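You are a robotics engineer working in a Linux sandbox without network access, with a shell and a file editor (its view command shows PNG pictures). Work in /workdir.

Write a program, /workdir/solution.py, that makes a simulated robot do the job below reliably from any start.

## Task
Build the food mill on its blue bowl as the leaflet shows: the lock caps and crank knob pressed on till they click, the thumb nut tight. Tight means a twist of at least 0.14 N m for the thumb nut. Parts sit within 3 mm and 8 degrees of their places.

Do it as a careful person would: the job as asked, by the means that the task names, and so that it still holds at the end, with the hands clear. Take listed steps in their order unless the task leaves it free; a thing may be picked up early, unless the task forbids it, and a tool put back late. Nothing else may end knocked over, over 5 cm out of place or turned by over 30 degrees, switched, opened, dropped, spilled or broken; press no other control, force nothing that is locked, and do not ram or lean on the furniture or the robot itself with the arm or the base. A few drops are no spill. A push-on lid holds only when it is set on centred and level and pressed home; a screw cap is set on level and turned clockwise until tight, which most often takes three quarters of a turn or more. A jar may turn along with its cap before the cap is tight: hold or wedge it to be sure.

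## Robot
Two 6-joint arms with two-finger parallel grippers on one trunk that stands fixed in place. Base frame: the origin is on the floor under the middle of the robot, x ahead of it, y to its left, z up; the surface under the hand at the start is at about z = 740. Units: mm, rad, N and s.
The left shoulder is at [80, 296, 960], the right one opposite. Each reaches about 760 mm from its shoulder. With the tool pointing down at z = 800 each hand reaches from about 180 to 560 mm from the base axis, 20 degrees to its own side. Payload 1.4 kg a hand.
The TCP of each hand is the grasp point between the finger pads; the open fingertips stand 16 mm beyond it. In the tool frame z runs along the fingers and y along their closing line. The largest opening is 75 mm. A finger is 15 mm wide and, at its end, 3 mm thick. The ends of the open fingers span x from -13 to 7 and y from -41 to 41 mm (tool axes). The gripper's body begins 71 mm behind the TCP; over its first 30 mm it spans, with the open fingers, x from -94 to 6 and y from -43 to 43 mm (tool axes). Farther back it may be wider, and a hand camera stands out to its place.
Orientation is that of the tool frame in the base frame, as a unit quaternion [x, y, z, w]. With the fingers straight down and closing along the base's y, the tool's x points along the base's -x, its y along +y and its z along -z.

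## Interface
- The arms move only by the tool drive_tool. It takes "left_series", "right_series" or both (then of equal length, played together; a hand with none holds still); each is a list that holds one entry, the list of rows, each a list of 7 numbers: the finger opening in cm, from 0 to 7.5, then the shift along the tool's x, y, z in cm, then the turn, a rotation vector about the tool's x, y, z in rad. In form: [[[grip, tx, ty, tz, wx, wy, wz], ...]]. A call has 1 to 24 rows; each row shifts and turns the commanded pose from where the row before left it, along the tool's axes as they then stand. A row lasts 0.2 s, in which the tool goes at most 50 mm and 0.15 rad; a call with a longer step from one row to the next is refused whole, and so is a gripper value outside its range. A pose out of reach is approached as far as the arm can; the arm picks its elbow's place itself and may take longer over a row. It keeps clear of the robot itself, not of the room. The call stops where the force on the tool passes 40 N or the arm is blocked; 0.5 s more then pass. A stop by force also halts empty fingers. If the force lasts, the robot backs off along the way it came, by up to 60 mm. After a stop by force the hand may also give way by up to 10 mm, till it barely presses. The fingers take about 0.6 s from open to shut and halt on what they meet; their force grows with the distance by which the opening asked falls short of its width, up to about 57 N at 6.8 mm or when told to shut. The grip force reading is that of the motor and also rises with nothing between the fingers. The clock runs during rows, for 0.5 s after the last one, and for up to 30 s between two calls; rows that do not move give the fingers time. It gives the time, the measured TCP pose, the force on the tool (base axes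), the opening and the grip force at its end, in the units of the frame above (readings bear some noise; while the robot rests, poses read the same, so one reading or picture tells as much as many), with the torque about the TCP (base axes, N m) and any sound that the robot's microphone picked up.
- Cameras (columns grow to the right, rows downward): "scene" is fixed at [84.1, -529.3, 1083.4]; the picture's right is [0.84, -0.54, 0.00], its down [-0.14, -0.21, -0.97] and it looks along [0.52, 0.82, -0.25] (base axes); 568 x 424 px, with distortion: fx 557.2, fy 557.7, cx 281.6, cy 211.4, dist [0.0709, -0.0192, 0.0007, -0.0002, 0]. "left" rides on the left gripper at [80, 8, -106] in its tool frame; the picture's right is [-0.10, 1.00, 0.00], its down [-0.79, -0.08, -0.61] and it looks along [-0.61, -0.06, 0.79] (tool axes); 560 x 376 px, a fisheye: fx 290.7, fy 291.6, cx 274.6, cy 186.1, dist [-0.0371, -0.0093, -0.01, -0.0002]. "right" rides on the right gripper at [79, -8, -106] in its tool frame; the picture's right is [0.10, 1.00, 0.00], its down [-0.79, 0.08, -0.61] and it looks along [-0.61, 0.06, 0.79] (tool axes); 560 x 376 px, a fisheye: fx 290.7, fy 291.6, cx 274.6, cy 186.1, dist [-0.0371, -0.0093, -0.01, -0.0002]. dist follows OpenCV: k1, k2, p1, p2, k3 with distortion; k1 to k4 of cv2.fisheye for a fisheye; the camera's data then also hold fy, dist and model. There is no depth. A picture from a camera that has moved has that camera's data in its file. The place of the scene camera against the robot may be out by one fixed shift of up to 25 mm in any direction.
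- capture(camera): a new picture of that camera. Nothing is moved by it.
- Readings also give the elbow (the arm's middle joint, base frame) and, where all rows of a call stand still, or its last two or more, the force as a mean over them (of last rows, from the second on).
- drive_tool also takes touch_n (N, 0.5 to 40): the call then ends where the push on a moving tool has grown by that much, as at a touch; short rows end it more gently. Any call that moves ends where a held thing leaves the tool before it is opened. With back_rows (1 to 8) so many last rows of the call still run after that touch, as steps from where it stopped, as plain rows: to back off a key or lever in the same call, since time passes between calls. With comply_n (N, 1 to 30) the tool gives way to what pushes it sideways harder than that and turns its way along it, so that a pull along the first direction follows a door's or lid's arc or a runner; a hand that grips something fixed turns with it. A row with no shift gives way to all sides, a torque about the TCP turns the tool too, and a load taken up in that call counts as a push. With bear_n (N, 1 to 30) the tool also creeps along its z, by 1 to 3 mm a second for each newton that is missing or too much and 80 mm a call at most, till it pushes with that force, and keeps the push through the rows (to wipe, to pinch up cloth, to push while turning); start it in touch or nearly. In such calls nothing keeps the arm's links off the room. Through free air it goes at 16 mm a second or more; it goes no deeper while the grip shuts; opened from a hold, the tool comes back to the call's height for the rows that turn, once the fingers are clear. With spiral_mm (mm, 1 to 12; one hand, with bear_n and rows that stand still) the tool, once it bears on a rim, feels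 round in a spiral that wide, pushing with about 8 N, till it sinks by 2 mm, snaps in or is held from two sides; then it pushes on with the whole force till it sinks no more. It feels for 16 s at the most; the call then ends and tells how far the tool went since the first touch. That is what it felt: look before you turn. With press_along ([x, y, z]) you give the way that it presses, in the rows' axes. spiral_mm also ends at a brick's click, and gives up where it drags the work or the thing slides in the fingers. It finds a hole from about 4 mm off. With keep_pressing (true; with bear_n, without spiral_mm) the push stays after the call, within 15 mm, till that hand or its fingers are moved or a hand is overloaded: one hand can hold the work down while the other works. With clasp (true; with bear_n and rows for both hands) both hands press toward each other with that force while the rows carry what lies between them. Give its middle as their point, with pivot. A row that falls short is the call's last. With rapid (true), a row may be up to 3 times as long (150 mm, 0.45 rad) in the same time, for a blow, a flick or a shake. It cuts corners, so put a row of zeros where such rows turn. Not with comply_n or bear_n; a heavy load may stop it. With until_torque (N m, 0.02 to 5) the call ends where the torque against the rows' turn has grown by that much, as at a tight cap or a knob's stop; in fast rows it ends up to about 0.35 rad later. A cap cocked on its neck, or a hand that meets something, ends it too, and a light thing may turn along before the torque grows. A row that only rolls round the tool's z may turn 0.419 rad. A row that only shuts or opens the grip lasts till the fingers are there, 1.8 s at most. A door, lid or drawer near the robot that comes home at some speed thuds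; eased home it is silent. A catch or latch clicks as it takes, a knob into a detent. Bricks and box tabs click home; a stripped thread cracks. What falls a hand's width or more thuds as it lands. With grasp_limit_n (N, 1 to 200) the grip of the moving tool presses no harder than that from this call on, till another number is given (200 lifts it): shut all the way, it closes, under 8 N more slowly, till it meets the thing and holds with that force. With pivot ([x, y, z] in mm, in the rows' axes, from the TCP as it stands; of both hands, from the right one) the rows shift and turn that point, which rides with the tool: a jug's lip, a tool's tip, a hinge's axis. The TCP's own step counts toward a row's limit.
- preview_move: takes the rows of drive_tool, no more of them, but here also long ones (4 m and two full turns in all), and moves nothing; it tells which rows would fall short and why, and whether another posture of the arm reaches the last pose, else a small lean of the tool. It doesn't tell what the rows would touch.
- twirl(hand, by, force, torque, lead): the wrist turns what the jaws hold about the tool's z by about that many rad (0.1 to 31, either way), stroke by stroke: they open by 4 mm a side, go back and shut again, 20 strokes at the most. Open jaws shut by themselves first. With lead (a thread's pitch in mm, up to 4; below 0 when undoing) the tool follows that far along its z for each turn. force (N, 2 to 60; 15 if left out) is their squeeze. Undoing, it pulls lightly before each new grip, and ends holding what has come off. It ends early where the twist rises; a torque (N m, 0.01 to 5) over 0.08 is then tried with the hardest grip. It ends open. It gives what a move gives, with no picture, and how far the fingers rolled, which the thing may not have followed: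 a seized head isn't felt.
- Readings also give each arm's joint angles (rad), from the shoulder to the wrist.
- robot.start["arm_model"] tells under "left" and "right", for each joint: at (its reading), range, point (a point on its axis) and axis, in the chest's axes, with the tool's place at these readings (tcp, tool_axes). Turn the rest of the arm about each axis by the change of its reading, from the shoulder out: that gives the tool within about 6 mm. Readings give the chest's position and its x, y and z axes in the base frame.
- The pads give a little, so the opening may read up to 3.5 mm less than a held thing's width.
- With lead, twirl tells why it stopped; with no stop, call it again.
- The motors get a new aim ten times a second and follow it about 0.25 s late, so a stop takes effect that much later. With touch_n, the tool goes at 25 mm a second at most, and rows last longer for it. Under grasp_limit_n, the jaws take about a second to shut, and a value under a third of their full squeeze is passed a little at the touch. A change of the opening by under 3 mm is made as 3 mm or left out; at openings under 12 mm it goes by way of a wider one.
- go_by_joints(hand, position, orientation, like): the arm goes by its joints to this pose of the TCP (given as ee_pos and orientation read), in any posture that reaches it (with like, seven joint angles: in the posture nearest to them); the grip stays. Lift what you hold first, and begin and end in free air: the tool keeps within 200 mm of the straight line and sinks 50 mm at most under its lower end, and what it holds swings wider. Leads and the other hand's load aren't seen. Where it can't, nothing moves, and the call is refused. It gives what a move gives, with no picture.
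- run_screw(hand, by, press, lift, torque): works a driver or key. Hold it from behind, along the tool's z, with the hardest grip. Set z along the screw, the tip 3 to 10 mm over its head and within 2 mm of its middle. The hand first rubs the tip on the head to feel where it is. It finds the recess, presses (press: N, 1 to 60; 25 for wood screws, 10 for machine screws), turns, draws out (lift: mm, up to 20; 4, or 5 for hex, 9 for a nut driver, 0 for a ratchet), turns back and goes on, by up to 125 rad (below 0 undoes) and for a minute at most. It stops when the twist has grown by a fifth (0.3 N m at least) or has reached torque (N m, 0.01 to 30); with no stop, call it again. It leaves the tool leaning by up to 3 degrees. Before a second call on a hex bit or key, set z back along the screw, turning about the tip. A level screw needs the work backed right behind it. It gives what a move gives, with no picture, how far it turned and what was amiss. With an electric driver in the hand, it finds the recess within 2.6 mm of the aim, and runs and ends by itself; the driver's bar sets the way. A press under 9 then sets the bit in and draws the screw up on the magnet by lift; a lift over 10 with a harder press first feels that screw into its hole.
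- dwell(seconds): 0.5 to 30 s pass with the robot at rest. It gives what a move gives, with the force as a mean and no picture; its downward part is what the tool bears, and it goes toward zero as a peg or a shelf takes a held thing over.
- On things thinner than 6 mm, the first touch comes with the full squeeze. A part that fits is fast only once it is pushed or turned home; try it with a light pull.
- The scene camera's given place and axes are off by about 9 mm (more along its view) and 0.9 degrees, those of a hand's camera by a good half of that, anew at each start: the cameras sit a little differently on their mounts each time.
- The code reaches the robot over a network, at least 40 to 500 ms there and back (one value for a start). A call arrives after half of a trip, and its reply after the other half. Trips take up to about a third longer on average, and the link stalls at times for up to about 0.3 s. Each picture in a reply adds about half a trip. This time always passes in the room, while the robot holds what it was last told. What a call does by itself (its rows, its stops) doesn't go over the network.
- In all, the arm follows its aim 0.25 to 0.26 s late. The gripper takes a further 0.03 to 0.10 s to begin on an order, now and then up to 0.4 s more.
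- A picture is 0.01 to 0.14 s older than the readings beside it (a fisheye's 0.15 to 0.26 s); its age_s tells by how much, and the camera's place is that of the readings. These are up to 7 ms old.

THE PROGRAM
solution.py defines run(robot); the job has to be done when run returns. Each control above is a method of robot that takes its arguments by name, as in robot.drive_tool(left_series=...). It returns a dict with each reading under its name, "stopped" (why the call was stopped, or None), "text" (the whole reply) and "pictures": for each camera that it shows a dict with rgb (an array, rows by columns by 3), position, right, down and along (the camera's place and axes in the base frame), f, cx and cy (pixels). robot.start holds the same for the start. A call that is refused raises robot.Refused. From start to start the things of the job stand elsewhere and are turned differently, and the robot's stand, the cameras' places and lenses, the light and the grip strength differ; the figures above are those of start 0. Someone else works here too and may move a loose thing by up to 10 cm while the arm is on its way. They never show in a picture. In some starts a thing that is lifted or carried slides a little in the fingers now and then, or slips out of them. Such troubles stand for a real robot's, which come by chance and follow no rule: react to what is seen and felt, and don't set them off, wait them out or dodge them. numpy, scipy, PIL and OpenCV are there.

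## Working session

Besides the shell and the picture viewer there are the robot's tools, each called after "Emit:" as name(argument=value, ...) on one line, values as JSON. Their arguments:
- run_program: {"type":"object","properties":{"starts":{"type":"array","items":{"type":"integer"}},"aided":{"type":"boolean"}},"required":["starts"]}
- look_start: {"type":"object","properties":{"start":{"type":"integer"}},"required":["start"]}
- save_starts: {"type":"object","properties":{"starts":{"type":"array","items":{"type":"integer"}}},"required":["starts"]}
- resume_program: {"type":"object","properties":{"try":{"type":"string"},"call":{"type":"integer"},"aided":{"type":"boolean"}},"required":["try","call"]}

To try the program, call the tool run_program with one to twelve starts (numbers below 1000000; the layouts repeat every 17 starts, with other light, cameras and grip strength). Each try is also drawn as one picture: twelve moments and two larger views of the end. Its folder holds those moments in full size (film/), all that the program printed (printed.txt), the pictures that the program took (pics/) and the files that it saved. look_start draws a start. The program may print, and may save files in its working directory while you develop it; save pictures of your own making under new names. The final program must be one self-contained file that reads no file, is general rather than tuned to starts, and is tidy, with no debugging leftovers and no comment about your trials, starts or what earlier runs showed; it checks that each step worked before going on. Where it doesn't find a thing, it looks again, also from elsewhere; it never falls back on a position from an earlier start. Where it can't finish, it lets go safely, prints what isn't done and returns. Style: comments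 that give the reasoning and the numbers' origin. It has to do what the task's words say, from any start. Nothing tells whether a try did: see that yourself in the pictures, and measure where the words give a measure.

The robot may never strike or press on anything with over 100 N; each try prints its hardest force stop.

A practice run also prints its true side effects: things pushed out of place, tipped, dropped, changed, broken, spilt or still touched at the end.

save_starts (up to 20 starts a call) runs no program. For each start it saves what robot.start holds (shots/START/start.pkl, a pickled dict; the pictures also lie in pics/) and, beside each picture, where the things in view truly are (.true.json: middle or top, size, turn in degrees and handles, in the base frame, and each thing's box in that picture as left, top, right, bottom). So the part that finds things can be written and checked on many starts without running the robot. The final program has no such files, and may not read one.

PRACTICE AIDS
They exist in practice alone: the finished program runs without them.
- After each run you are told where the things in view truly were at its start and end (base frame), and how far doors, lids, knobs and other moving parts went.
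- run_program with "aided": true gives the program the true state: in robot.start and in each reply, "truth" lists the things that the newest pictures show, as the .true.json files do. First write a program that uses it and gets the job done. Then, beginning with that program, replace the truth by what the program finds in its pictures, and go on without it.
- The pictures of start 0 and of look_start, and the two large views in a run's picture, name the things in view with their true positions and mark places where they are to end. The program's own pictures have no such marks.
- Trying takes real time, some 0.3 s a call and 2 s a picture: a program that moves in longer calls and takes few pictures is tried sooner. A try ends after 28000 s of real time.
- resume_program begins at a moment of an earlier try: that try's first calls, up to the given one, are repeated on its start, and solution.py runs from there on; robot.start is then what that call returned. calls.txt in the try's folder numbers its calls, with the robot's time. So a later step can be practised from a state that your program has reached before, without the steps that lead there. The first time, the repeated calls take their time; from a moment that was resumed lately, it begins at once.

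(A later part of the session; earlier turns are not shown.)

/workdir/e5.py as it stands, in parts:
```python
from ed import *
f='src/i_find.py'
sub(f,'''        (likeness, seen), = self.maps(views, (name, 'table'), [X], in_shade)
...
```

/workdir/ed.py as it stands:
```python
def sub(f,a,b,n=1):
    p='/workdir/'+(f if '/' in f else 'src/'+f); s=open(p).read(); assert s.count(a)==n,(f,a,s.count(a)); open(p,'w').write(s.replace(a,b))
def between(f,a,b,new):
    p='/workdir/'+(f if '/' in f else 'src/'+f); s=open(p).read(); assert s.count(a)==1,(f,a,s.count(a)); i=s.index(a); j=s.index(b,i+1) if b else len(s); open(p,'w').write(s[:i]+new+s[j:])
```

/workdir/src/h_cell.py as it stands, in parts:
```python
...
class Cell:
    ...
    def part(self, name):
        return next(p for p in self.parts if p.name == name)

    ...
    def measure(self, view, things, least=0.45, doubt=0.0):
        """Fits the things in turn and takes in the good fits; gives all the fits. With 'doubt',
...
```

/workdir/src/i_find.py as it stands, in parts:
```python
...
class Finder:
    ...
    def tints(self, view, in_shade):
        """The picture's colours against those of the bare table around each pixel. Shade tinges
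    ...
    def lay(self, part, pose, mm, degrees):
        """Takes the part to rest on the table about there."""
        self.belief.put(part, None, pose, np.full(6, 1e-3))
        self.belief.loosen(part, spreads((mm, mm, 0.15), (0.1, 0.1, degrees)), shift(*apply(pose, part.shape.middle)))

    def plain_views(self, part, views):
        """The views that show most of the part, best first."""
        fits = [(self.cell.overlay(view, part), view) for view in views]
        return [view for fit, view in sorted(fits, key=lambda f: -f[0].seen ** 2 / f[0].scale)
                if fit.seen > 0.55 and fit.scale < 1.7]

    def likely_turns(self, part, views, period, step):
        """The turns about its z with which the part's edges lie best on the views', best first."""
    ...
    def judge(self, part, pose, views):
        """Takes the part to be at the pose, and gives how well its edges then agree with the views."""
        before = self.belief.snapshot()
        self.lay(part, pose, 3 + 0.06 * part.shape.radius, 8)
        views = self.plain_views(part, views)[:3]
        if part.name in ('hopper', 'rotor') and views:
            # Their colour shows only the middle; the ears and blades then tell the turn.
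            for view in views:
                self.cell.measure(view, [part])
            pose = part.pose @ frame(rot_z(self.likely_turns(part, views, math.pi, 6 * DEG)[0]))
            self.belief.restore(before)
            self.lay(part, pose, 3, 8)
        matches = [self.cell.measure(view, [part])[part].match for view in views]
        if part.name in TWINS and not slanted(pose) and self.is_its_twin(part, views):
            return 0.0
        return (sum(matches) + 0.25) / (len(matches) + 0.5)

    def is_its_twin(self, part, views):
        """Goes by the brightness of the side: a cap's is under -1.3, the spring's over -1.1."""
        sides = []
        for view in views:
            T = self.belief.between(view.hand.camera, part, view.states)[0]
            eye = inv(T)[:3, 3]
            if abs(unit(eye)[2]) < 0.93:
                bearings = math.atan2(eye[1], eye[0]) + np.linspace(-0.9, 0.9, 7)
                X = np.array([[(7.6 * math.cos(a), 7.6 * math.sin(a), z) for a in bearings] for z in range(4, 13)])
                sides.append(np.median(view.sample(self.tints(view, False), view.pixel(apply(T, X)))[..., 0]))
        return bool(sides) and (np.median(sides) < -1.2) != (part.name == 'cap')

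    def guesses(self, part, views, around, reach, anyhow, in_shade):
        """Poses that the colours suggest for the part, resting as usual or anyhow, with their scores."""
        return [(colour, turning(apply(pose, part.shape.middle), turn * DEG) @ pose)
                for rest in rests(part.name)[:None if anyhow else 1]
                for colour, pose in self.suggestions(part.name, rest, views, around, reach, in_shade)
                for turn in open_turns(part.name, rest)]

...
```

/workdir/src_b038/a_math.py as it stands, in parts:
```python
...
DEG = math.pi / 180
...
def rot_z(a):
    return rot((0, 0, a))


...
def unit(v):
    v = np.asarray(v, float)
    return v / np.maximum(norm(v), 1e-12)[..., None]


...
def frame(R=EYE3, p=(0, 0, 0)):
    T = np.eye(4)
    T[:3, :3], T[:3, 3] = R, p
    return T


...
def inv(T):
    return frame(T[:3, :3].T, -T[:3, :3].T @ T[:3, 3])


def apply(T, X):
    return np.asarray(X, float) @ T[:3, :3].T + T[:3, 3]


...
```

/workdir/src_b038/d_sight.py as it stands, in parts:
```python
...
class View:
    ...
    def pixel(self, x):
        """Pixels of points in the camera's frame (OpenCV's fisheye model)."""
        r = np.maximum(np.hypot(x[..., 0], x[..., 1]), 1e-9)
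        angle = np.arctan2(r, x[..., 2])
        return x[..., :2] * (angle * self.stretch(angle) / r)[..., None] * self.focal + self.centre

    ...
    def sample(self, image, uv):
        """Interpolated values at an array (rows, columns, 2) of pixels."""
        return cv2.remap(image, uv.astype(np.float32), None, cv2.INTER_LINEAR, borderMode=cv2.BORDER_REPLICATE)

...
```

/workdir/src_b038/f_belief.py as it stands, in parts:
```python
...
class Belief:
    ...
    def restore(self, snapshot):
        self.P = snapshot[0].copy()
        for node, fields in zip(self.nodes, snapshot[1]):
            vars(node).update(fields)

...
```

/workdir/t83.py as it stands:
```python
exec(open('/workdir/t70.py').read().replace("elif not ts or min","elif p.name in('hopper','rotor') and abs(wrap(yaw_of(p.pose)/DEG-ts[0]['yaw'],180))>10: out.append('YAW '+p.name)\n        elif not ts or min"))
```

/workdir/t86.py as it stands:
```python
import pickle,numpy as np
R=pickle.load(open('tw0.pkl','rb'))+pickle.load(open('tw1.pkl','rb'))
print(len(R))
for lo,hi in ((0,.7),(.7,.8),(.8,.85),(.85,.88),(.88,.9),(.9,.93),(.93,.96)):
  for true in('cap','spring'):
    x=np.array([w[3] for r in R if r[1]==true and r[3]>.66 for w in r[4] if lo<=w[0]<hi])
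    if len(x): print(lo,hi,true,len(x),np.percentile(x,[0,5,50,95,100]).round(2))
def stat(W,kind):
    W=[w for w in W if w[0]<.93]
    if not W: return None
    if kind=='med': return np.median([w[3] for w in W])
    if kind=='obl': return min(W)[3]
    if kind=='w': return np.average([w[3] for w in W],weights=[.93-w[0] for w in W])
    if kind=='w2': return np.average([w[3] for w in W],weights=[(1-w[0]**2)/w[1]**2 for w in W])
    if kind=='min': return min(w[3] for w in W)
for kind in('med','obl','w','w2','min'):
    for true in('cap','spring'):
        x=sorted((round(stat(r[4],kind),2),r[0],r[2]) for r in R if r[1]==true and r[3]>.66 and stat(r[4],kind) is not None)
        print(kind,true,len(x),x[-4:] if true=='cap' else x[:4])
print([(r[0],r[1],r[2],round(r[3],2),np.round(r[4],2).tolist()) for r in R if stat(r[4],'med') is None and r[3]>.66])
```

```bash
cd /workdir; cat src/k_build.py src/l_screw.py
```

```text
# ----------------------------------------------------------------------------------------------
# Building the mill, in the leaflet's order.
# ----------------------------------------------------------------------------------------------

# For each part: what carries it, the height of its foot over that one's, how far above that
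# seat it first meets the mill, and how high over the seat it is brought in.
SEATS = {'hopper': ('bowl', 44, 10, 45), 'disc': ('hopper', 3, 10, 90), 'rotor': ('disc', 3, 26, 85),
         'spring': ('rotor', 34, 65, 85), 'collar': ('rotor', 54, 45, 65), 'bridge': ('hopper', 71, 34, 55),
         'cap': ('hopper', 81, 11, 35), 'crank': ('rotor', 77.5, 21, 45), 'nut': ('rotor', 95.5, 4, 35),
         'knob': ('crank', 6, 19.5, 40)}
CLICKING = ('cap', 'knob')          # they stand 2 mm proud until they click, at 8 to 19 N
HEX = 60 * DEG                      # the crank sits on a hexagon of the shaft
ATTEMPTS = 6                        # for each part


class Builder:
    def __init__(self, robot):
        self.cell = Cell(robot)
        self.finder = Finder(self.cell)
        self.porter = Porter(self.cell, self.finder)
        self.belief, self.hand = self.cell.belief, self.cell.left
        self.done = [self.cell.part('bowl')]
        self.shaken = False         # whether a setback may have moved the mill

    def carrier(self, part):
        return self.cell.part(SEATS[part.name][0])

    def goal(self, part):
        return self.carrier(part).pose @ part.seat

    def seats(self, part):
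        """The poses that the part may take, in the frame of what carries it."""
        carrier, height = self.carrier(part).pose, SEATS[part.name][1]
        ahead = self.hand.heading_to(carrier[:3, 3]) - yaw_of(carrier)
        if part.name == 'hopper':
            # With the ears toward the left arm, the fingers later close across the bridge.
            return [frame(rot_z(ahead + a * DEG), height * UP) for a in (0, 15, -15)]
        if part.name == 'cap':
            # The far post first: the camera hangs low over the near one meanwhile.
            first = [p.seat[0, 3] for p in self.done if p.name == 'cap']
            return [shift(-first[0] if first else math.copysign(POST_X, math.cos(ahead)), 0, height)]
        if part.name == 'crank':
            return [frame(rot_z(k * HEX), height * UP) for k in range(6)]
        return [shift(PIN_X * (part.name == 'knob'), 0, height)]

    # ---- keeping track of the mill

    def disturb(self, mm):
        """Admits that a touch may have shifted the mill, and moved what is loose in it."""
        steady = self.cell.part('bridge') in self.done
        play = {'bowl': ((1, 1, 0), 0), 'hopper': ((0.1, 0.1, 0), (0, 0, 1)), 'disc': ((0.4, 0.4, 0), 0),
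                'rotor': (0, (0, 0, 3)) if steady else ((0.5, 0.5, 0), (0.4, 0.4, 3)), 'crank': (0, (0, 0, 3))}
        for part in self.done:
            if part.name in play:
                self.belief.loosen(part, mm * spreads(*play[part.name]))

    def expect_mill(self, *views):
        if not any(fit.good for view in views for part, fit in view.fits.items() if part in self.done):
            raise Setback('the mill is not where it was seen')

    def views_of_mill(self, height, distance):
        """Pictures of the mill from above, from one side after the other."""
        self.cell.park(self.cell.right)
        for pitch, aside in ((5, 0), (25, 25), (20, -25)):
            self.cell.go_see(self.hand, apply(self.cell.part('bowl').pose, height * UP), distance, pitch * DEG, aside * DEG)
            yield self.cell.look(self.hand)

    def find_mill(self):
        """Makes sure where the mill stands and which way its ears point: a knock changes both."""
        cell = self.cell
        bowl, hopper, bridge = map(cell.part, ('bowl', 'hopper', 'bridge'))
        if hopper not in self.done:
            return self.porter.locate(bowl)
        views = []
        for view in self.views_of_mill(100, 300):
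            views.append(view)
            before = self.belief.snapshot()
            for mm in (2, 8, 25):
                self.belief.loosen(bowl, spreads((mm, mm, 0), 0))
                if cell.measure(view, [hopper], 0.5)[hopper].good:
                    break
                self.belief.restore(before)
            if len(views) > 1 and self.finder.find_turn(bridge if bridge in self.done else hopper, views, hopper, math.pi):
                return
        raise Setback('the mill can\'t be made out')

    def find_crank(self):
        """Looks from above how the crank and the rotor stand; gives the angle between their hexagons."""
        rotor, crank = self.cell.part('rotor'), self.cell.part('crank')
        self.disturb(0.7)
        seat = frame(rot_z(round(yaw_of(crank.local) / HEX) * HEX), SEATS['crank'][1] * UP)
        self.belief.put(crank, rotor, rotor.pose @ seat, spreads(0.5, (1, 1.5, 7)))
        views = []
        for view in self.views_of_mill(110, 220):
            views.append(view)
            if len(views) > 1 and self.finder.find_turn(crank, views, rotor):
                for each in views:
                    self.cell.measure(each, [rotor])
                return wrap(yaw_of(crank.local), HEX)
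        raise Setback('the crank is not seen on the mill')

    # ---- putting a part on

    def bring(self, part):
        """Brings the part over its seat, with the other camera watching."""
        cell, porter, hand, carrier = self.cell, self.porter, self.hand, self.carrier(part)
        meets, rise = SEATS[part.name][2:]
        hold, goal = porter.approach(part, [carrier.pose @ seat for seat in self.seats(part)], rise)
        part.seat = inv(carrier.pose) @ goal
        porter.pick(hand, part, hold, 35 if part.parent is None else rise)
        cell.travel(hand, porter.tool_for(hand, raised(self.goal(part), rise)))
        self.disturb(0.5)
        self.expect_mill(porter.check_load(hand, [carrier]))
        hand.bound_for = [porter.tool_for(hand, raised(self.goal(part), z)) for z in (0, rise / 2)]
        cell.go_see(cell.right, apply(self.goal(part), max(meets, rise - 30) * UP), 270 if part.name == 'hopper' else 230, 62 * DEG)
        hand.bound_for = []
        cell.look(cell.right, [carrier, part])

    def look_twice(self, part):
        """Each camera is unsure along its own line of sight; the two cross at about 60 degrees."""
        carrier = self.carrier(part)
        self.expect_mill(self.porter.check_load(self.hand, [carrier]), self.cell.look(self.cell.right, [carrier, part]))

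    def insert(self, part):
        """Lowers the part until it rests on its seat. The bores have about 0.5 mm of play; where
        one catches, the hand feels for it, and failing that lifts the part and measures again."""
        porter, hand = self.porter, self.hand
        level = SEATS[part.name][2] + 3
        # The soft arm tells a height to about 2 mm.
        seated = 6.5 if part.name in CLICKING else 2.5 if part.name == 'nut' else 4.5
        for tries in range(6):
            hand.line(porter.tool_for(hand, raised(self.goal(part), level + 5)), 10)
            for looks in range(4):
                self.look_twice(part)
                goal = self.goal(part)
                if looks and norm((part.pose - goal)[:2, 3]) < 0.45:
                    break
                porter.hover(hand, raised(goal, level), 0.4)
            height = porter.lower(hand, goal)
            if height > seated and (tries or part.name not in ('hopper', 'disc', 'bridge')):
                height = porter.feel(hand, goal)
                self.disturb(1.0)
                if height < seated:
                    porter.hover(hand, raised(goal, max(height, 1.0)), 1.0)
            if height < -5 and not self.cell.clicked:
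                raise Setback(f'the {part.name} has passed beside its seat')
            if height < seated or self.cell.clicked:
                return
            level, hand.aim = height + 3, hand.state.q
            self.disturb(0.5)
        raise Setback(f'the {part.name} catches {height:.0f} mm over its seat')

    def press(self, part, T, point, most):
        """From the tool's pose T, pushes harder and harder with a point of the tool, until the part
        clicks or bears 'most'. The push leans toward the bowl's foot, so that it can't tip the mill."""
        hand = self.hand
        inward = (self.cell.part('bowl').pose - self.goal(part))[:3, 3] * (1, 1, 0)
        direction = unit(unit(inward) * (norm(inward) - 42) / 125 - UP)
        q = hand.straight(T)[-1]
        for asked in range(12, 61, 6):      # about 0.6 of it arrives
            if self.cell.clicked or hand.force[2] > most:
                break
            hand.drive([hand.pushing(q, asked * direction, point)], 3)
            if hand.halted:
                return
        hand.drive([q], 2)

    def press_top(self, part):
        """Presses with the shut fingertips. Unlike a held part, a free one can't jam askew."""
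        cell, hand = self.cell, self.hand
        cell.park(cell.right)
        hold = self.porter.plan(hand, part, [part.pose], 45)[1]
        if hold is None:
            raise Setback(f'there is no way to reach the {part.name}')
        R, corner = hold.at(part.pose)[:3, :3], np.array([FINGER_FRONT - 1.5, 0, 16])

        def touching(height):
            return frame(R, apply(part.pose, (part.shape.height + height) * UP) - R @ corner)

        cell.travel(hand, touching(30), 60)
        for height in (12, 5):
            if not cell.look(hand, [part]).fits[part].good:
                raise Setback(f'the {part.name} is not seen on the mill')
            hand.line(touching(height), 6)
        hand.set_grip(0, grasp_limit_n=15)
        hand.settle(touching(4), corner, 1.0)
        self.press(part, touching(0), corner, 29)
        hand.line(raised(hand.pose, 40))
        if not cell.clicked:
            raise Setback(f'the {part.name} does not click')

    def check_seat(self, part):
        """Looks whether the part sits. Sideways its bore holds it; its height and lean may be amiss."""
        cell, carrier = self.cell, self.carrier(part)
        # A free crank droops by about 8 degrees until the nut is on.
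        droop = 5 if part.name == 'crank' else 0
        highest = 4.5 if part.name in CLICKING else 2.5
        self.disturb(0.7)
        self.belief.loosen(part, spreads(1.5, (1.5, 1.5 + droop, 1.5)))
        self.belief.assume(carrier, part, part.seat, spreads((0.6, 0.6, FREE), FREE))
        seen, height, lean = False, FREE, FREE
        for hand, pitch in ((cell.left, None), (cell.right, None), (cell.left, 5), (cell.left, 30)):
            if pitch is not None:
                if seen and abs(height) < highest and lean < 5 + 2 * droop:
                    break
                self.belief.loosen(part, spreads((0, 0, 2), (2, 2, 0)))
                cell.go_see(hand, part.middle, 200, pitch * DEG)
            seen |= cell.look(hand, [carrier, part]).fits[part].good
            off = inv(part.seat) @ part.local
            height, lean = off[2, 3], tilt_of(off) / DEG
        if not seen:
            raise Setback(f'the {part.name} is not seen on the mill')
        if abs(height) > highest or lean > 5 + 2 * droop:
            raise Setback(f'the {part.name} sits {height:.1f} mm high and leans by {lean:.0f} degrees')
        self.belief.assume(carrier, part, part.seat, spreads((0.5, 0.5, 0.3), (0.3, FREE if droop else 0.3, FREE)))

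    def present_crank(self):
        """The knob comes with the hand nearly level, whose camera would meet the mill if the
        crank's pin stood on the far side. So the shaft is turned on by its nut."""
        crank = self.cell.part('crank')
        for _ in range(3):
            off = wrap(yaw_of(crank.pose) - self.hand.heading_to(crank.pose[:3, 3]) - math.pi)
            if abs(off) < 85 * DEG:
                return
            Screwing(self, self.cell.part('nut')).turn_on((off - 45 * DEG) % (2 * math.pi))
            self.find_crank()

    def centre_crank(self, knob):
        """The hexagon has 10 degrees of play to either side, and the nut drags the crank to the
        end of it. So the crank is turned back to the middle by its knob."""
        hand, rotor = self.hand, self.cell.part('rotor')
        for _ in range(4):
            askew = self.find_crank()
            if abs(askew) < 4 * DEG:
                return
            hold = self.porter.plan(hand, knob, [knob.pose], 45)[1]
            if hold is None:
                raise Setback('there is no way to hold the knob')
            self.porter.close_on(hand, knob, hold, 15)
            hand.line(turning(rotor.middle, -askew) @ hand.pose, 3)
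            hand.set_grip(hand.state.opening + 14)
            hand.line(raised(hand.pose, 45))
        raise Setback(f'the crank stays {askew / DEG:.0f} degrees askew on the shaft')

    def stays(self, part):
        """Whether an earlier attempt has left the part on so far that pulling it off might lift the mill."""
        if part.parent is not self.carrier(part) or part.name not in ('nut', *CLICKING):
            return False
        if self.cell.clicked:
            return True
        self.belief.loosen(part, spreads((0.5, 0.5, 2), 0))
        self.porter.locate(part)
        return part.parent is not None and (part.name == 'nut' or part.local[2, 3] < part.seat[2, 3] + 4.5)

    def mount(self, part):
        """Puts the part on, going on from wherever an earlier attempt has left it."""
        if self.shaken or part.name in ('hopper', 'bridge'):
            self.find_mill()
        if part.name == 'knob' or part.name == 'nut' and self.shaken:
            self.find_crank()
        part.astray, self.shaken = self.shaken and part.parent is None, False
        if not self.stays(part):
            if part.name == 'knob':
                self.present_crank()
            self.bring(part)
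            self.insert(part)
            if part.name in CLICKING:
                self.press(part, self.porter.tool_for(self.hand, self.goal(part)), PADS[:3, 3], 20)
            if part.name != 'nut':
                self.porter.let_go(self.hand, self.carrier(part), 16 if part.name == 'hopper' else 10,
                                   (70 if part.name == 'disc' else 45) * UP)
        if part.name == 'nut':
            return Screwing(self, part).run()
        self.check_seat(part)
        if part.name in CLICKING and not self.cell.clicked:
            self.press_top(part)
        if part.name == 'knob':
            self.centre_crank(part)

    # ---- setbacks

    def withdraw(self, hand, blind):
        """Takes off any push, lifts the hand clear, and puts back on the table what it holds."""
        hand.bound_for = []
        hand.drive([hand.state.q], 1)
        part = hand.load
        if part is not None and (hand.emptied() or self.cell.clicked):
            hand.load = None
            if part.seat is not None and norm((part.pose - self.goal(part))[:2, 3]) < 6:
                self.belief.put(part, self.carrier(part), self.goal(part), spreads(2, 3))
            else:
                self.finder.lay(part, landed(part.name, part.pose), 20, 20)
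        if hand.load is None:
            hand.set_grip(min(hand.state.opening + 12, 75))
        # What is held may still be on the shaft, 65 mm down it at most.
        for rise in (90, 70, 45, 20):
            if hand.pose[2, 3] + rise < 1020 and hand.reach(raised(hand.pose, rise), hand.state.q, 0.2) is not None:
                hand.line(raised(hand.pose, rise), 12)
                break
        if hand.load is not None:
            self.porter.put_back(hand, blind)

    def recover(self):
        """Frees both hands; gives whether they are empty."""
        self.shaken = True
        for hand in self.cell.hands:
            for tries in range(4):
                try:
                    self.withdraw(hand, blind=tries > 0)
                    break
                except Setback as setback:
                    print(f'While clearing the {hand.side} hand: {setback}.')
        return all(hand.load is None for hand in self.cell.hands)

    def persist(self, step, *arguments):
        """Tries a step until it works; gives whether it did."""
        for _ in range(ATTEMPTS):
            try:
                step(*arguments)
                return True
            except Setback as setback:
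                print(f'Setback: {setback}.')
                if not self.recover():
                    break
        return False

    def clear_hands(self):
        for hand in self.cell.hands:
            self.cell.park(hand)

    def build(self):
        if self.persist(self.finder.survey):
            for part in self.cell.parts[1:]:
                self.cell.clicked = False
                if not self.persist(self.mount, part):
                    break
                self.done.append(part)
        self.persist(self.clear_hands)
        missing = [part.name for part in self.cell.parts if part not in self.done]
        print('Not put on: ' + ', '.join(missing) + '.' if missing else 'The food mill is built.')


# ----------------------------------------------------------------------------------------------
# The thumb nut.
# ----------------------------------------------------------------------------------------------

NUT_HOME, THREAD = 89.0, 1.0        # the nut's foot over the rotor's when screwed down; the pitch
# N m beyond the friction of a free stroke. The task asks for 0.14; the readings scatter by 0.03.
TIGHT = 0.19
# The rotor turns along unless it is pushed onto the sieve: each N holds about 6.5 N mm there,
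# and the robot stops at 40 N.
FIRM = 34


class Screwing:
    """Screws the thumb nut down and tightens it. The mill stands too far off for the tool to
    point straight down, so the leaning tool swings about the shaft, stroke by stroke."""

    def __init__(self, builder, nut):
        self.builder, self.cell, self.belief, self.hand, self.nut = builder, builder.cell, builder.belief, builder.hand, nut
        self.rotor = self.cell.part('rotor')
        if self.hand.load is None:
            builder.porter.grasp(self.hand, nut, builder.porter.approach(nut, [nut.pose], 45)[0])
        self.belief.attach(nut, self.rotor)
        self.hand.load = None
        self.belief.assume(self.rotor, nut, frame(rot_z(yaw_of(nut.local)), nut.local[2, 3] * UP),
                           spreads((0.3, 0.3, FREE), (0.2, 0.2, FREE)))
        self.cell.park(self.cell.right)
        self.heading = self.hand.heading_to(nut.middle)
        self.angle = wrap(yaw_of(self.hand.pose) + math.pi - self.heading)
        self.hold = inv(frame(rot_z(self.heading + self.angle), nut.pose[:3, 3])) @ self.hand.pose

    def pose(self, angle):
        return frame(rot_z(self.heading + angle), self.nut.pose[:3, 3]) @ self.hold

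    def widest(self, side):
        """How far the tool can swing to that side."""
        hand = self.hand
        for limit in np.arange(70, -31, -10) * side * DEG:
            try:
                path = hand.arc(self.pose, self.angle, limit + side * 4 * DEG)
            except Setback:
                continue
            if hand.reach(self.pose(limit + side * 4 * DEG), path[-1], 0.7) is not None and hand.allowed(path):
                return limit
        raise Setback('there is no room to turn the nut')

    def stand_up(self):
        """Leans the open hand as little as a wide swing allows: the soft wrist then gives least
        under a push."""
        self.swing(0.0)
        for pitch in range(14, 47, 4):
            self.hold = pinch(pitch * DEG, *PINCH['nut'][1:])
            poses = self.pose(-55 * DEG), self.pose(55 * DEG), raised(self.pose(0.0), 45)
            if all(self.hand.reach(T, margin=0.7) is not None for T in poses):
                break
        self.hand.line(self.pose(0.0))

    def stroke(self, to, push, step=FREE, enough=FREE):
        """Turns the held nut while pushing down, until the last three twists are enough.
        Gives the twists read after each step."""
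        hand, asked, twists = self.hand, 1.5 * push, []
        start = hand.pose
        q = hand.straight(self.pose(self.angle))[-1]
        for _ in range(4):
            hand.drive([hand.pushing(q, -asked * UP)], 2)
            if push < 10 or hand.force[2] > push - 2 or hand.halted:
                break
            asked += 1.2 * (push - hand.force[2])
        for a in np.linspace(self.angle, to, 2 + int(abs(to - self.angle) / step))[1:]:
            if not hand.halted:
                hand.drive([hand.pushing(q, -asked * UP) for q in hand.arc(self.pose, self.angle, a, min(step / 2, 6 * DEG))])
            if hand.halted or push > 10 and hand.force[2] < push / 3:
                hand.aim = hand.state.q
                raise Setback(f'turning the nut was stopped: {hand.halted or "the push was lost"}')
            self.angle = a
            twists.append(hand.torque[2] + cross((hand.pose[:3, 3] - self.nut.pose[:3, 3]) / 1000, hand.force)[2])
            if len(twists) > 2 and np.mean(twists[-3:]) > enough:
                break
        hand.drive(hand.straight(self.pose(self.angle)), 2)
        sunk = THREAD * wrap(yaw_of(start) - yaw_of(hand.pose)) / (2 * math.pi)
        self.nut.local = raised(self.nut.local, -min(sunk, self.proud()))
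        hand.set_grip(PINCH['nut'][0] + 10)
        return twists

    def proud(self):
        return self.nut.local[2, 3] - NUT_HOME

    def swing(self, angle):
        self.hand.follow(self.hand.arc(self.pose, self.angle, angle))
        self.angle = angle

    def regrip(self, angle, look=True):
        hand = self.hand
        self.swing(angle)
        if look:
            self.measure()
        hand.settle(self.pose(angle), PADS[:3, 3], 1.0, 3)
        hand.set_grip(0, grasp_limit_n=HARDEST)
        if abs(hand.state.opening - PINCH['nut'][0] + 1) > 3:
            raise Setback(f'the fingers closed to {hand.state.opening} mm on the nut')

    def measure(self):
        self.builder.disturb(1.2)
        self.belief.loosen(self.nut, spreads((0.3, 0.3, 0.5), 0))
        return self.cell.look(self.hand, [self.nut]).fits[self.nut].good

    def run_down(self, low, high):
        """Light strokes, till the nut is within a turn of home. Gives the twist read meanwhile."""
        twists = []
        for count in range(45):
            self.regrip(high, count % 2 == 0)
            twists += self.stroke(low, 6, 25 * DEG if count < 4 else FREE)
            if count > 0 and self.proud() < 0.8:
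                return float(np.median(twists))
        raise Setback('the nut does not go down the thread')

    def tighten(self, low, high, friction):
        """Turns on under a firm push until the twist has risen to TIGHT."""
        for _ in range(10):
            self.regrip(high)
            if np.mean(self.stroke(low, FIRM, 6 * DEG, friction + TIGHT)[-3:]) > friction + TIGHT:
                return
        raise Setback('the nut does not get tight')

    def leave(self):
        self.swing(0.0)
        self.measure()
        self.hand.line(raised(self.hand.pose, 45))

    def run(self):
        # A first stroke starts the thread before the nut is let go.
        self.stroke(self.widest(-1), 6)
        self.stand_up()
        swing = self.widest(-1), self.widest(1)
        self.tighten(*swing, self.run_down(*swing))
        self.leave()
        if self.proud() > 2:
            raise Setback(f'the nut is tight {self.proud():.1f} mm short of the crank')

    def turn_on(self, by):
        """Turns the tight nut, and the shaft with it, clockwise."""
        self.hand.set_grip(PINCH['nut'][0] + 10)
        self.stand_up()
        low, high = self.widest(-1), self.widest(1)
        strokes = math.ceil(by / (high - low))
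        for _ in range(strokes):
            self.regrip(by / strokes / 2 + (low + high) / 2)
            self.stroke(self.angle - by / strokes, 6)
        self.leave()


def run(robot):
    Builder(robot).build()
```

```bash
cd /workdir; cat >> t86.py <<'EOF'
print()
def st(W,kind):
    if kind=='w95': return np.average([w[3] for w in W],weights=[max(.95-w[0],.005) for w in W])
    if kind=='wsq': return np.average([w[3] for w in W],weights=[(1-w[0]**2)**2 for w in W])
    if kind=='wsq4': return np.average([w[3] for w in W],weights=[(1-w[0]**2)**4 for w in W])
for kind in('w95','wsq','wsq4'):
  for hyp in('cap','spring'):
    for true in('cap','spring'):
        x=sorted(float(round(st(r[4],kind),2)) for r in R if r[1]==true and r[2]==hyp and r[3]>.66)
        print(kind,'hyp',hyp,'true',true,len(x),x[-6:] if true=='cap' else x[:6])
EOF
python t86.py | tail -12
```

```text
w95 hyp cap true cap 96 [-1.46, -1.44, -1.43, -1.41, -1.4, -1.4]
w95 hyp cap true spring 47 [-1.11, -1.0, -0.97, -0.97, -0.95, -0.95]
w95 hyp spring true cap 95 [-1.32, -1.3, -1.29, -1.25, -1.22, -1.18]
w95 hyp spring true spring 48 [-1.19, -1.06, -0.98, -0.96, -0.96, -0.92]
wsq hyp cap true cap 96 [-1.47, -1.44, -1.43, -1.42, -1.41, -1.4]
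wsq hyp cap true spring 47 [-1.11, -1.0, -0.97, -0.97, -0.95, -0.95]
wsq hyp spring true cap 95 [-1.33, -1.3, -1.29, -1.25, -1.23, -1.18]
wsq hyp spring true spring 48 [-1.19, -1.06, -0.98, -0.96, -0.96, -0.94]
wsq4 hyp cap true cap 96 [-1.47, -1.44, -1.43, -1.43, -1.42, -1.4]
wsq4 hyp cap true spring 47 [-1.11, -1.0, -0.98, -0.97, -0.97, -0.96]
wsq4 hyp spring true cap 95 [-1.35, -1.28, -1.28, -1.25, -1.24, -1.18]
wsq4 hyp spring true spring 48 [-1.19, -1.06, -0.99, -0.97, -0.96, -0.96]
```

```bash
cd /workdir; cp -r src src_b040; cat > e6.py <<'EOF'
from ed import *
between('i_find.py','    def is_its_twin(','    def guesses(','''    def is_its_twin(self, part, views):
        """Goes by the brightness of the side: a cap's is under -1.4, the spring's over -1.2. Seen
        steeply, the side blurs into the top, so such views count less."""
        sides, weights = [], []
        for view in self.plain_views(part, views):
            T = self.belief.between(view.hand.camera, part, view.states)[0]
            eye = unit(inv(T)[:3, 3])
            bearings = math.atan2(eye[1], eye[0]) + np.linspace(-0.9, 0.9, 7)
            X = np.array([[(7.6 * math.cos(a), 7.6 * math.sin(a), z) for a in bearings] for z in range(4, 13)])
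            sides.append(np.median(view.sample(self.tints(view, False), view.pixel(apply(T, X)))[..., 0]))
            weights.append((1 - eye[2] ** 2) ** 2)
        return max(weights, default=0) > 0.04 and (np.average(sides, weights=weights) < -1.25) != (part.name == 'cap')

''')
sub('i_find.py','''        views = self.plain_views(part, views)[:3]
        if part.name in ('hopper', 'rotor') and views:
            # Their colour shows only the middle; the ears and blades then tell the turn.
            for view in views:
                self.cell.measure(view, [part])
            pose = part.pose @ frame(rot_z(self.likely_turns(part, views, math.pi, 6 * DEG)[0]))
            self.belief.restore(before)
            self.lay(part, pose, 3, 8)
        matches = [self.cell.measure(view, [part])[part].match for view in views]
''','''        best = self.plain_views(part, views)[:3]
        if part.name in ('hopper', 'rotor') and best:
            # Their colour shows only the middle; the ears and blades then tell the turn.
            for view in best:
                self.cell.measure(view, [part])
            pose = part.pose @ frame(rot_z(self.likely_turns(part, best, math.pi, 6 * DEG)[0]))
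            self.belief.restore(before)
            self.lay(part, pose, 3, 8)
        matches = [self.cell.measure(view, [part])[part].match for view in best]
''')
EOF
python e6.py; ./mk.sh full; cat t70.py | head -40; L=($(ls runs | grep -E '^(028|036|037|040)_start')); (timeout 570 python t83.py 0 ${L[@]:0:24} > s0.txt 2>&1 &  timeout 570 python t83.py 0 ${L[@]:24} > s1.txt 2>&1; wait); cat s0.txt s1.txt | cut -c1-150
```

```text
from ck import *
import sys
mode=int(sys.argv[1])
for run in sys.argv[2:]:
    t0=time.time()
    L=pickle.load(open(f'/workdir/runs/{run}/log.pkl','rb'))
    class R: start=L['start']
    cell=Cell(R); V=[]; T={}
    G=L['log']
    for i,(n,k,r) in enumerate(G[:45]):
        if len(V)>=10: break
        if n=='capture':
            for t in r.get('truth',[]): T.setdefault((t['name'],tuple(t['centre'])),t)
            if G[i+1][0]=='capture' and G[i+1][1]==k: continue
            R.capture=lambda **kw:r; v=getattr(cell,k['camera']).photograph(); v.index=i; V.append(v)
        else:
            for h in cell.hands: h.take_in(r)
    del L,G
    F=Finder(cell)
    if len({v.hand for v in V[:8]})<2: print(run,'skip',len(V)); continue
    for v in V[:8]: cell.measure_fingers(v)
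    for h in cell.hands: F.table_tints[h]=F.table_tint([v for v in V[:8] if v.hand is h])
    F.find_all(V[:8]); out=[]
    for p in cell.parts:
        ts=[t for t in T.values() if TRUE.get(t['name'])==p.name]
        if not p.known: out.append('miss '+p.name+str([np.int32(t['centre'][:2]).tolist() for t in ts]))
        elif not ts or min(norm((p.middle-t['centre'])[:2]) for t in ts)>16: out.append('WRONG '+p.name+str(p.middle.round()))
    print(run,'wall %.0f front %.0f'%(cell.wall,cell.front),'%.0fs'%(time.time()-t0),*out,flush=True)
028_start34 wall 598 front 262 11s
028_start35 wall 495 front 302 12s
028_start36 wall 495 front 300 15s
028_start37 wall 495 front 372 13s miss disc[[715, -166]]
028_start38 wall 530 front 335 13s
028_start39 wall 495 front 305 12s
028_start40 wall 492 front 300 11s
028_start41 wall 562 front 230 11s
028_start42 wall 455 front 268 13s
028_start43 wall 418 front 235 15s
028_start44 wall 420 front 230 12s
028_start45 wall 492 front 302 10s
036_start46 wall 498 front 300 14s
036_start47 wall 492 front 300 10s
036_start48 wall 455 front 268 12s
036_start49 wall 420 front 232 11s
036_start50 wall 528 front 268 11s
036_start51 wall 598 front 262 11s
036_start52 wall 495 front 302 14s
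036_start53 wall 495 front 298 12s
036_start54 wall 495 front 372 12s
036_start55 wall 532 front 338 12s
036_start56 wall 492 front 305 12s
036_start57 wall 495 front 300 11s
037_start58 wall 562 front 230 12s
037_start59 wall 455 front 265 11s
037_start60 wall 420 front 232 14s
037_start61 wall 420 front 232 13s
037_start62 wall 492 front 302 14s
037_start63 wall 492 front 302 15s
037_start64 wall 492 front 300 12s
037_start65 wall 455 front 268 11s
037_start66 wall 418 front 232 12s
037_start67 wall 528 front 268 11s
037_start68 wall 598 front 262 10s
037_start69 wall 495 front 300 14s
040_start70 wall 492 front 298 11s
040_start71 wall 495 front 372 11s
040_start72 wall 535 front 335 12s
040_start73 wall 492 front 305 11s
040_start74 wall 492 front 300 10s
040_start75 wall 562 front 230 11s
040_start76 wall 458 front 268 19s miss rotor[[564, -33], [595, 40]]
040_start77 wall 420 front 232 16s
040_start78 wall 422 front 232 12s
040_start79 wall 495 front 302 11s
040_start80 wall 495 front 302 12s
040_start81 wall 492 front 300 11s
```

```bash
cd /workdir; (timeout 500 python t80.py $(ls runs | grep '^039_start') > s0.txt 2>&1 & timeout 500 python mock2.py 040_start72 040_start73 040_start79 > s1.txt 2>&1; wait); cut -c1-140 s0.txt | awk '/^XX/{print;next}{n++}END{print n,"ok"}'; tail -8 s1.txt | cut -c1-200
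```

```text
XX 21 141 cap far t90 False t90 true 0 d 145 {0: 0.0, 90: 0.5} 4s
XX 28 314 crank far t90 False t90 true 90 d 327 {0: 0.45, 90: 0.49} 6s
XX 28 371 crank far t90 False t90 true 90 d 327 {0: 0.39, 90: 0.49} 5s
XX 28 424 crank far t90 False t90 true 90 d 327 {0: 0.47, 90: 0.48} 5s
55 ok
040_start72 L4 39s 2140 hop30 disR34 (r 0.64) dis28 rot34 spr28 col28 bri28 cap40 cap22 cra28 nut34 swing -50 50 p34 nut28 turn 105 kno22 kno30
040_start73 L5 39s 2103 hop30 disR40 dis22 rot45 spr28 col22 bri28 cap34 cap22 cra22 nut22 swing -60 50 p22 nut22 turn 165 kno22 kno0
040_start79 L11 44s 2178 hop30 disR34 dis22 rot40 spr22 col22 briR22 bri22 (l 0.65) cap34 cap22 cra22 nut22 swing -60 50 p18 nut22 turn 165 kno22 kno0
```

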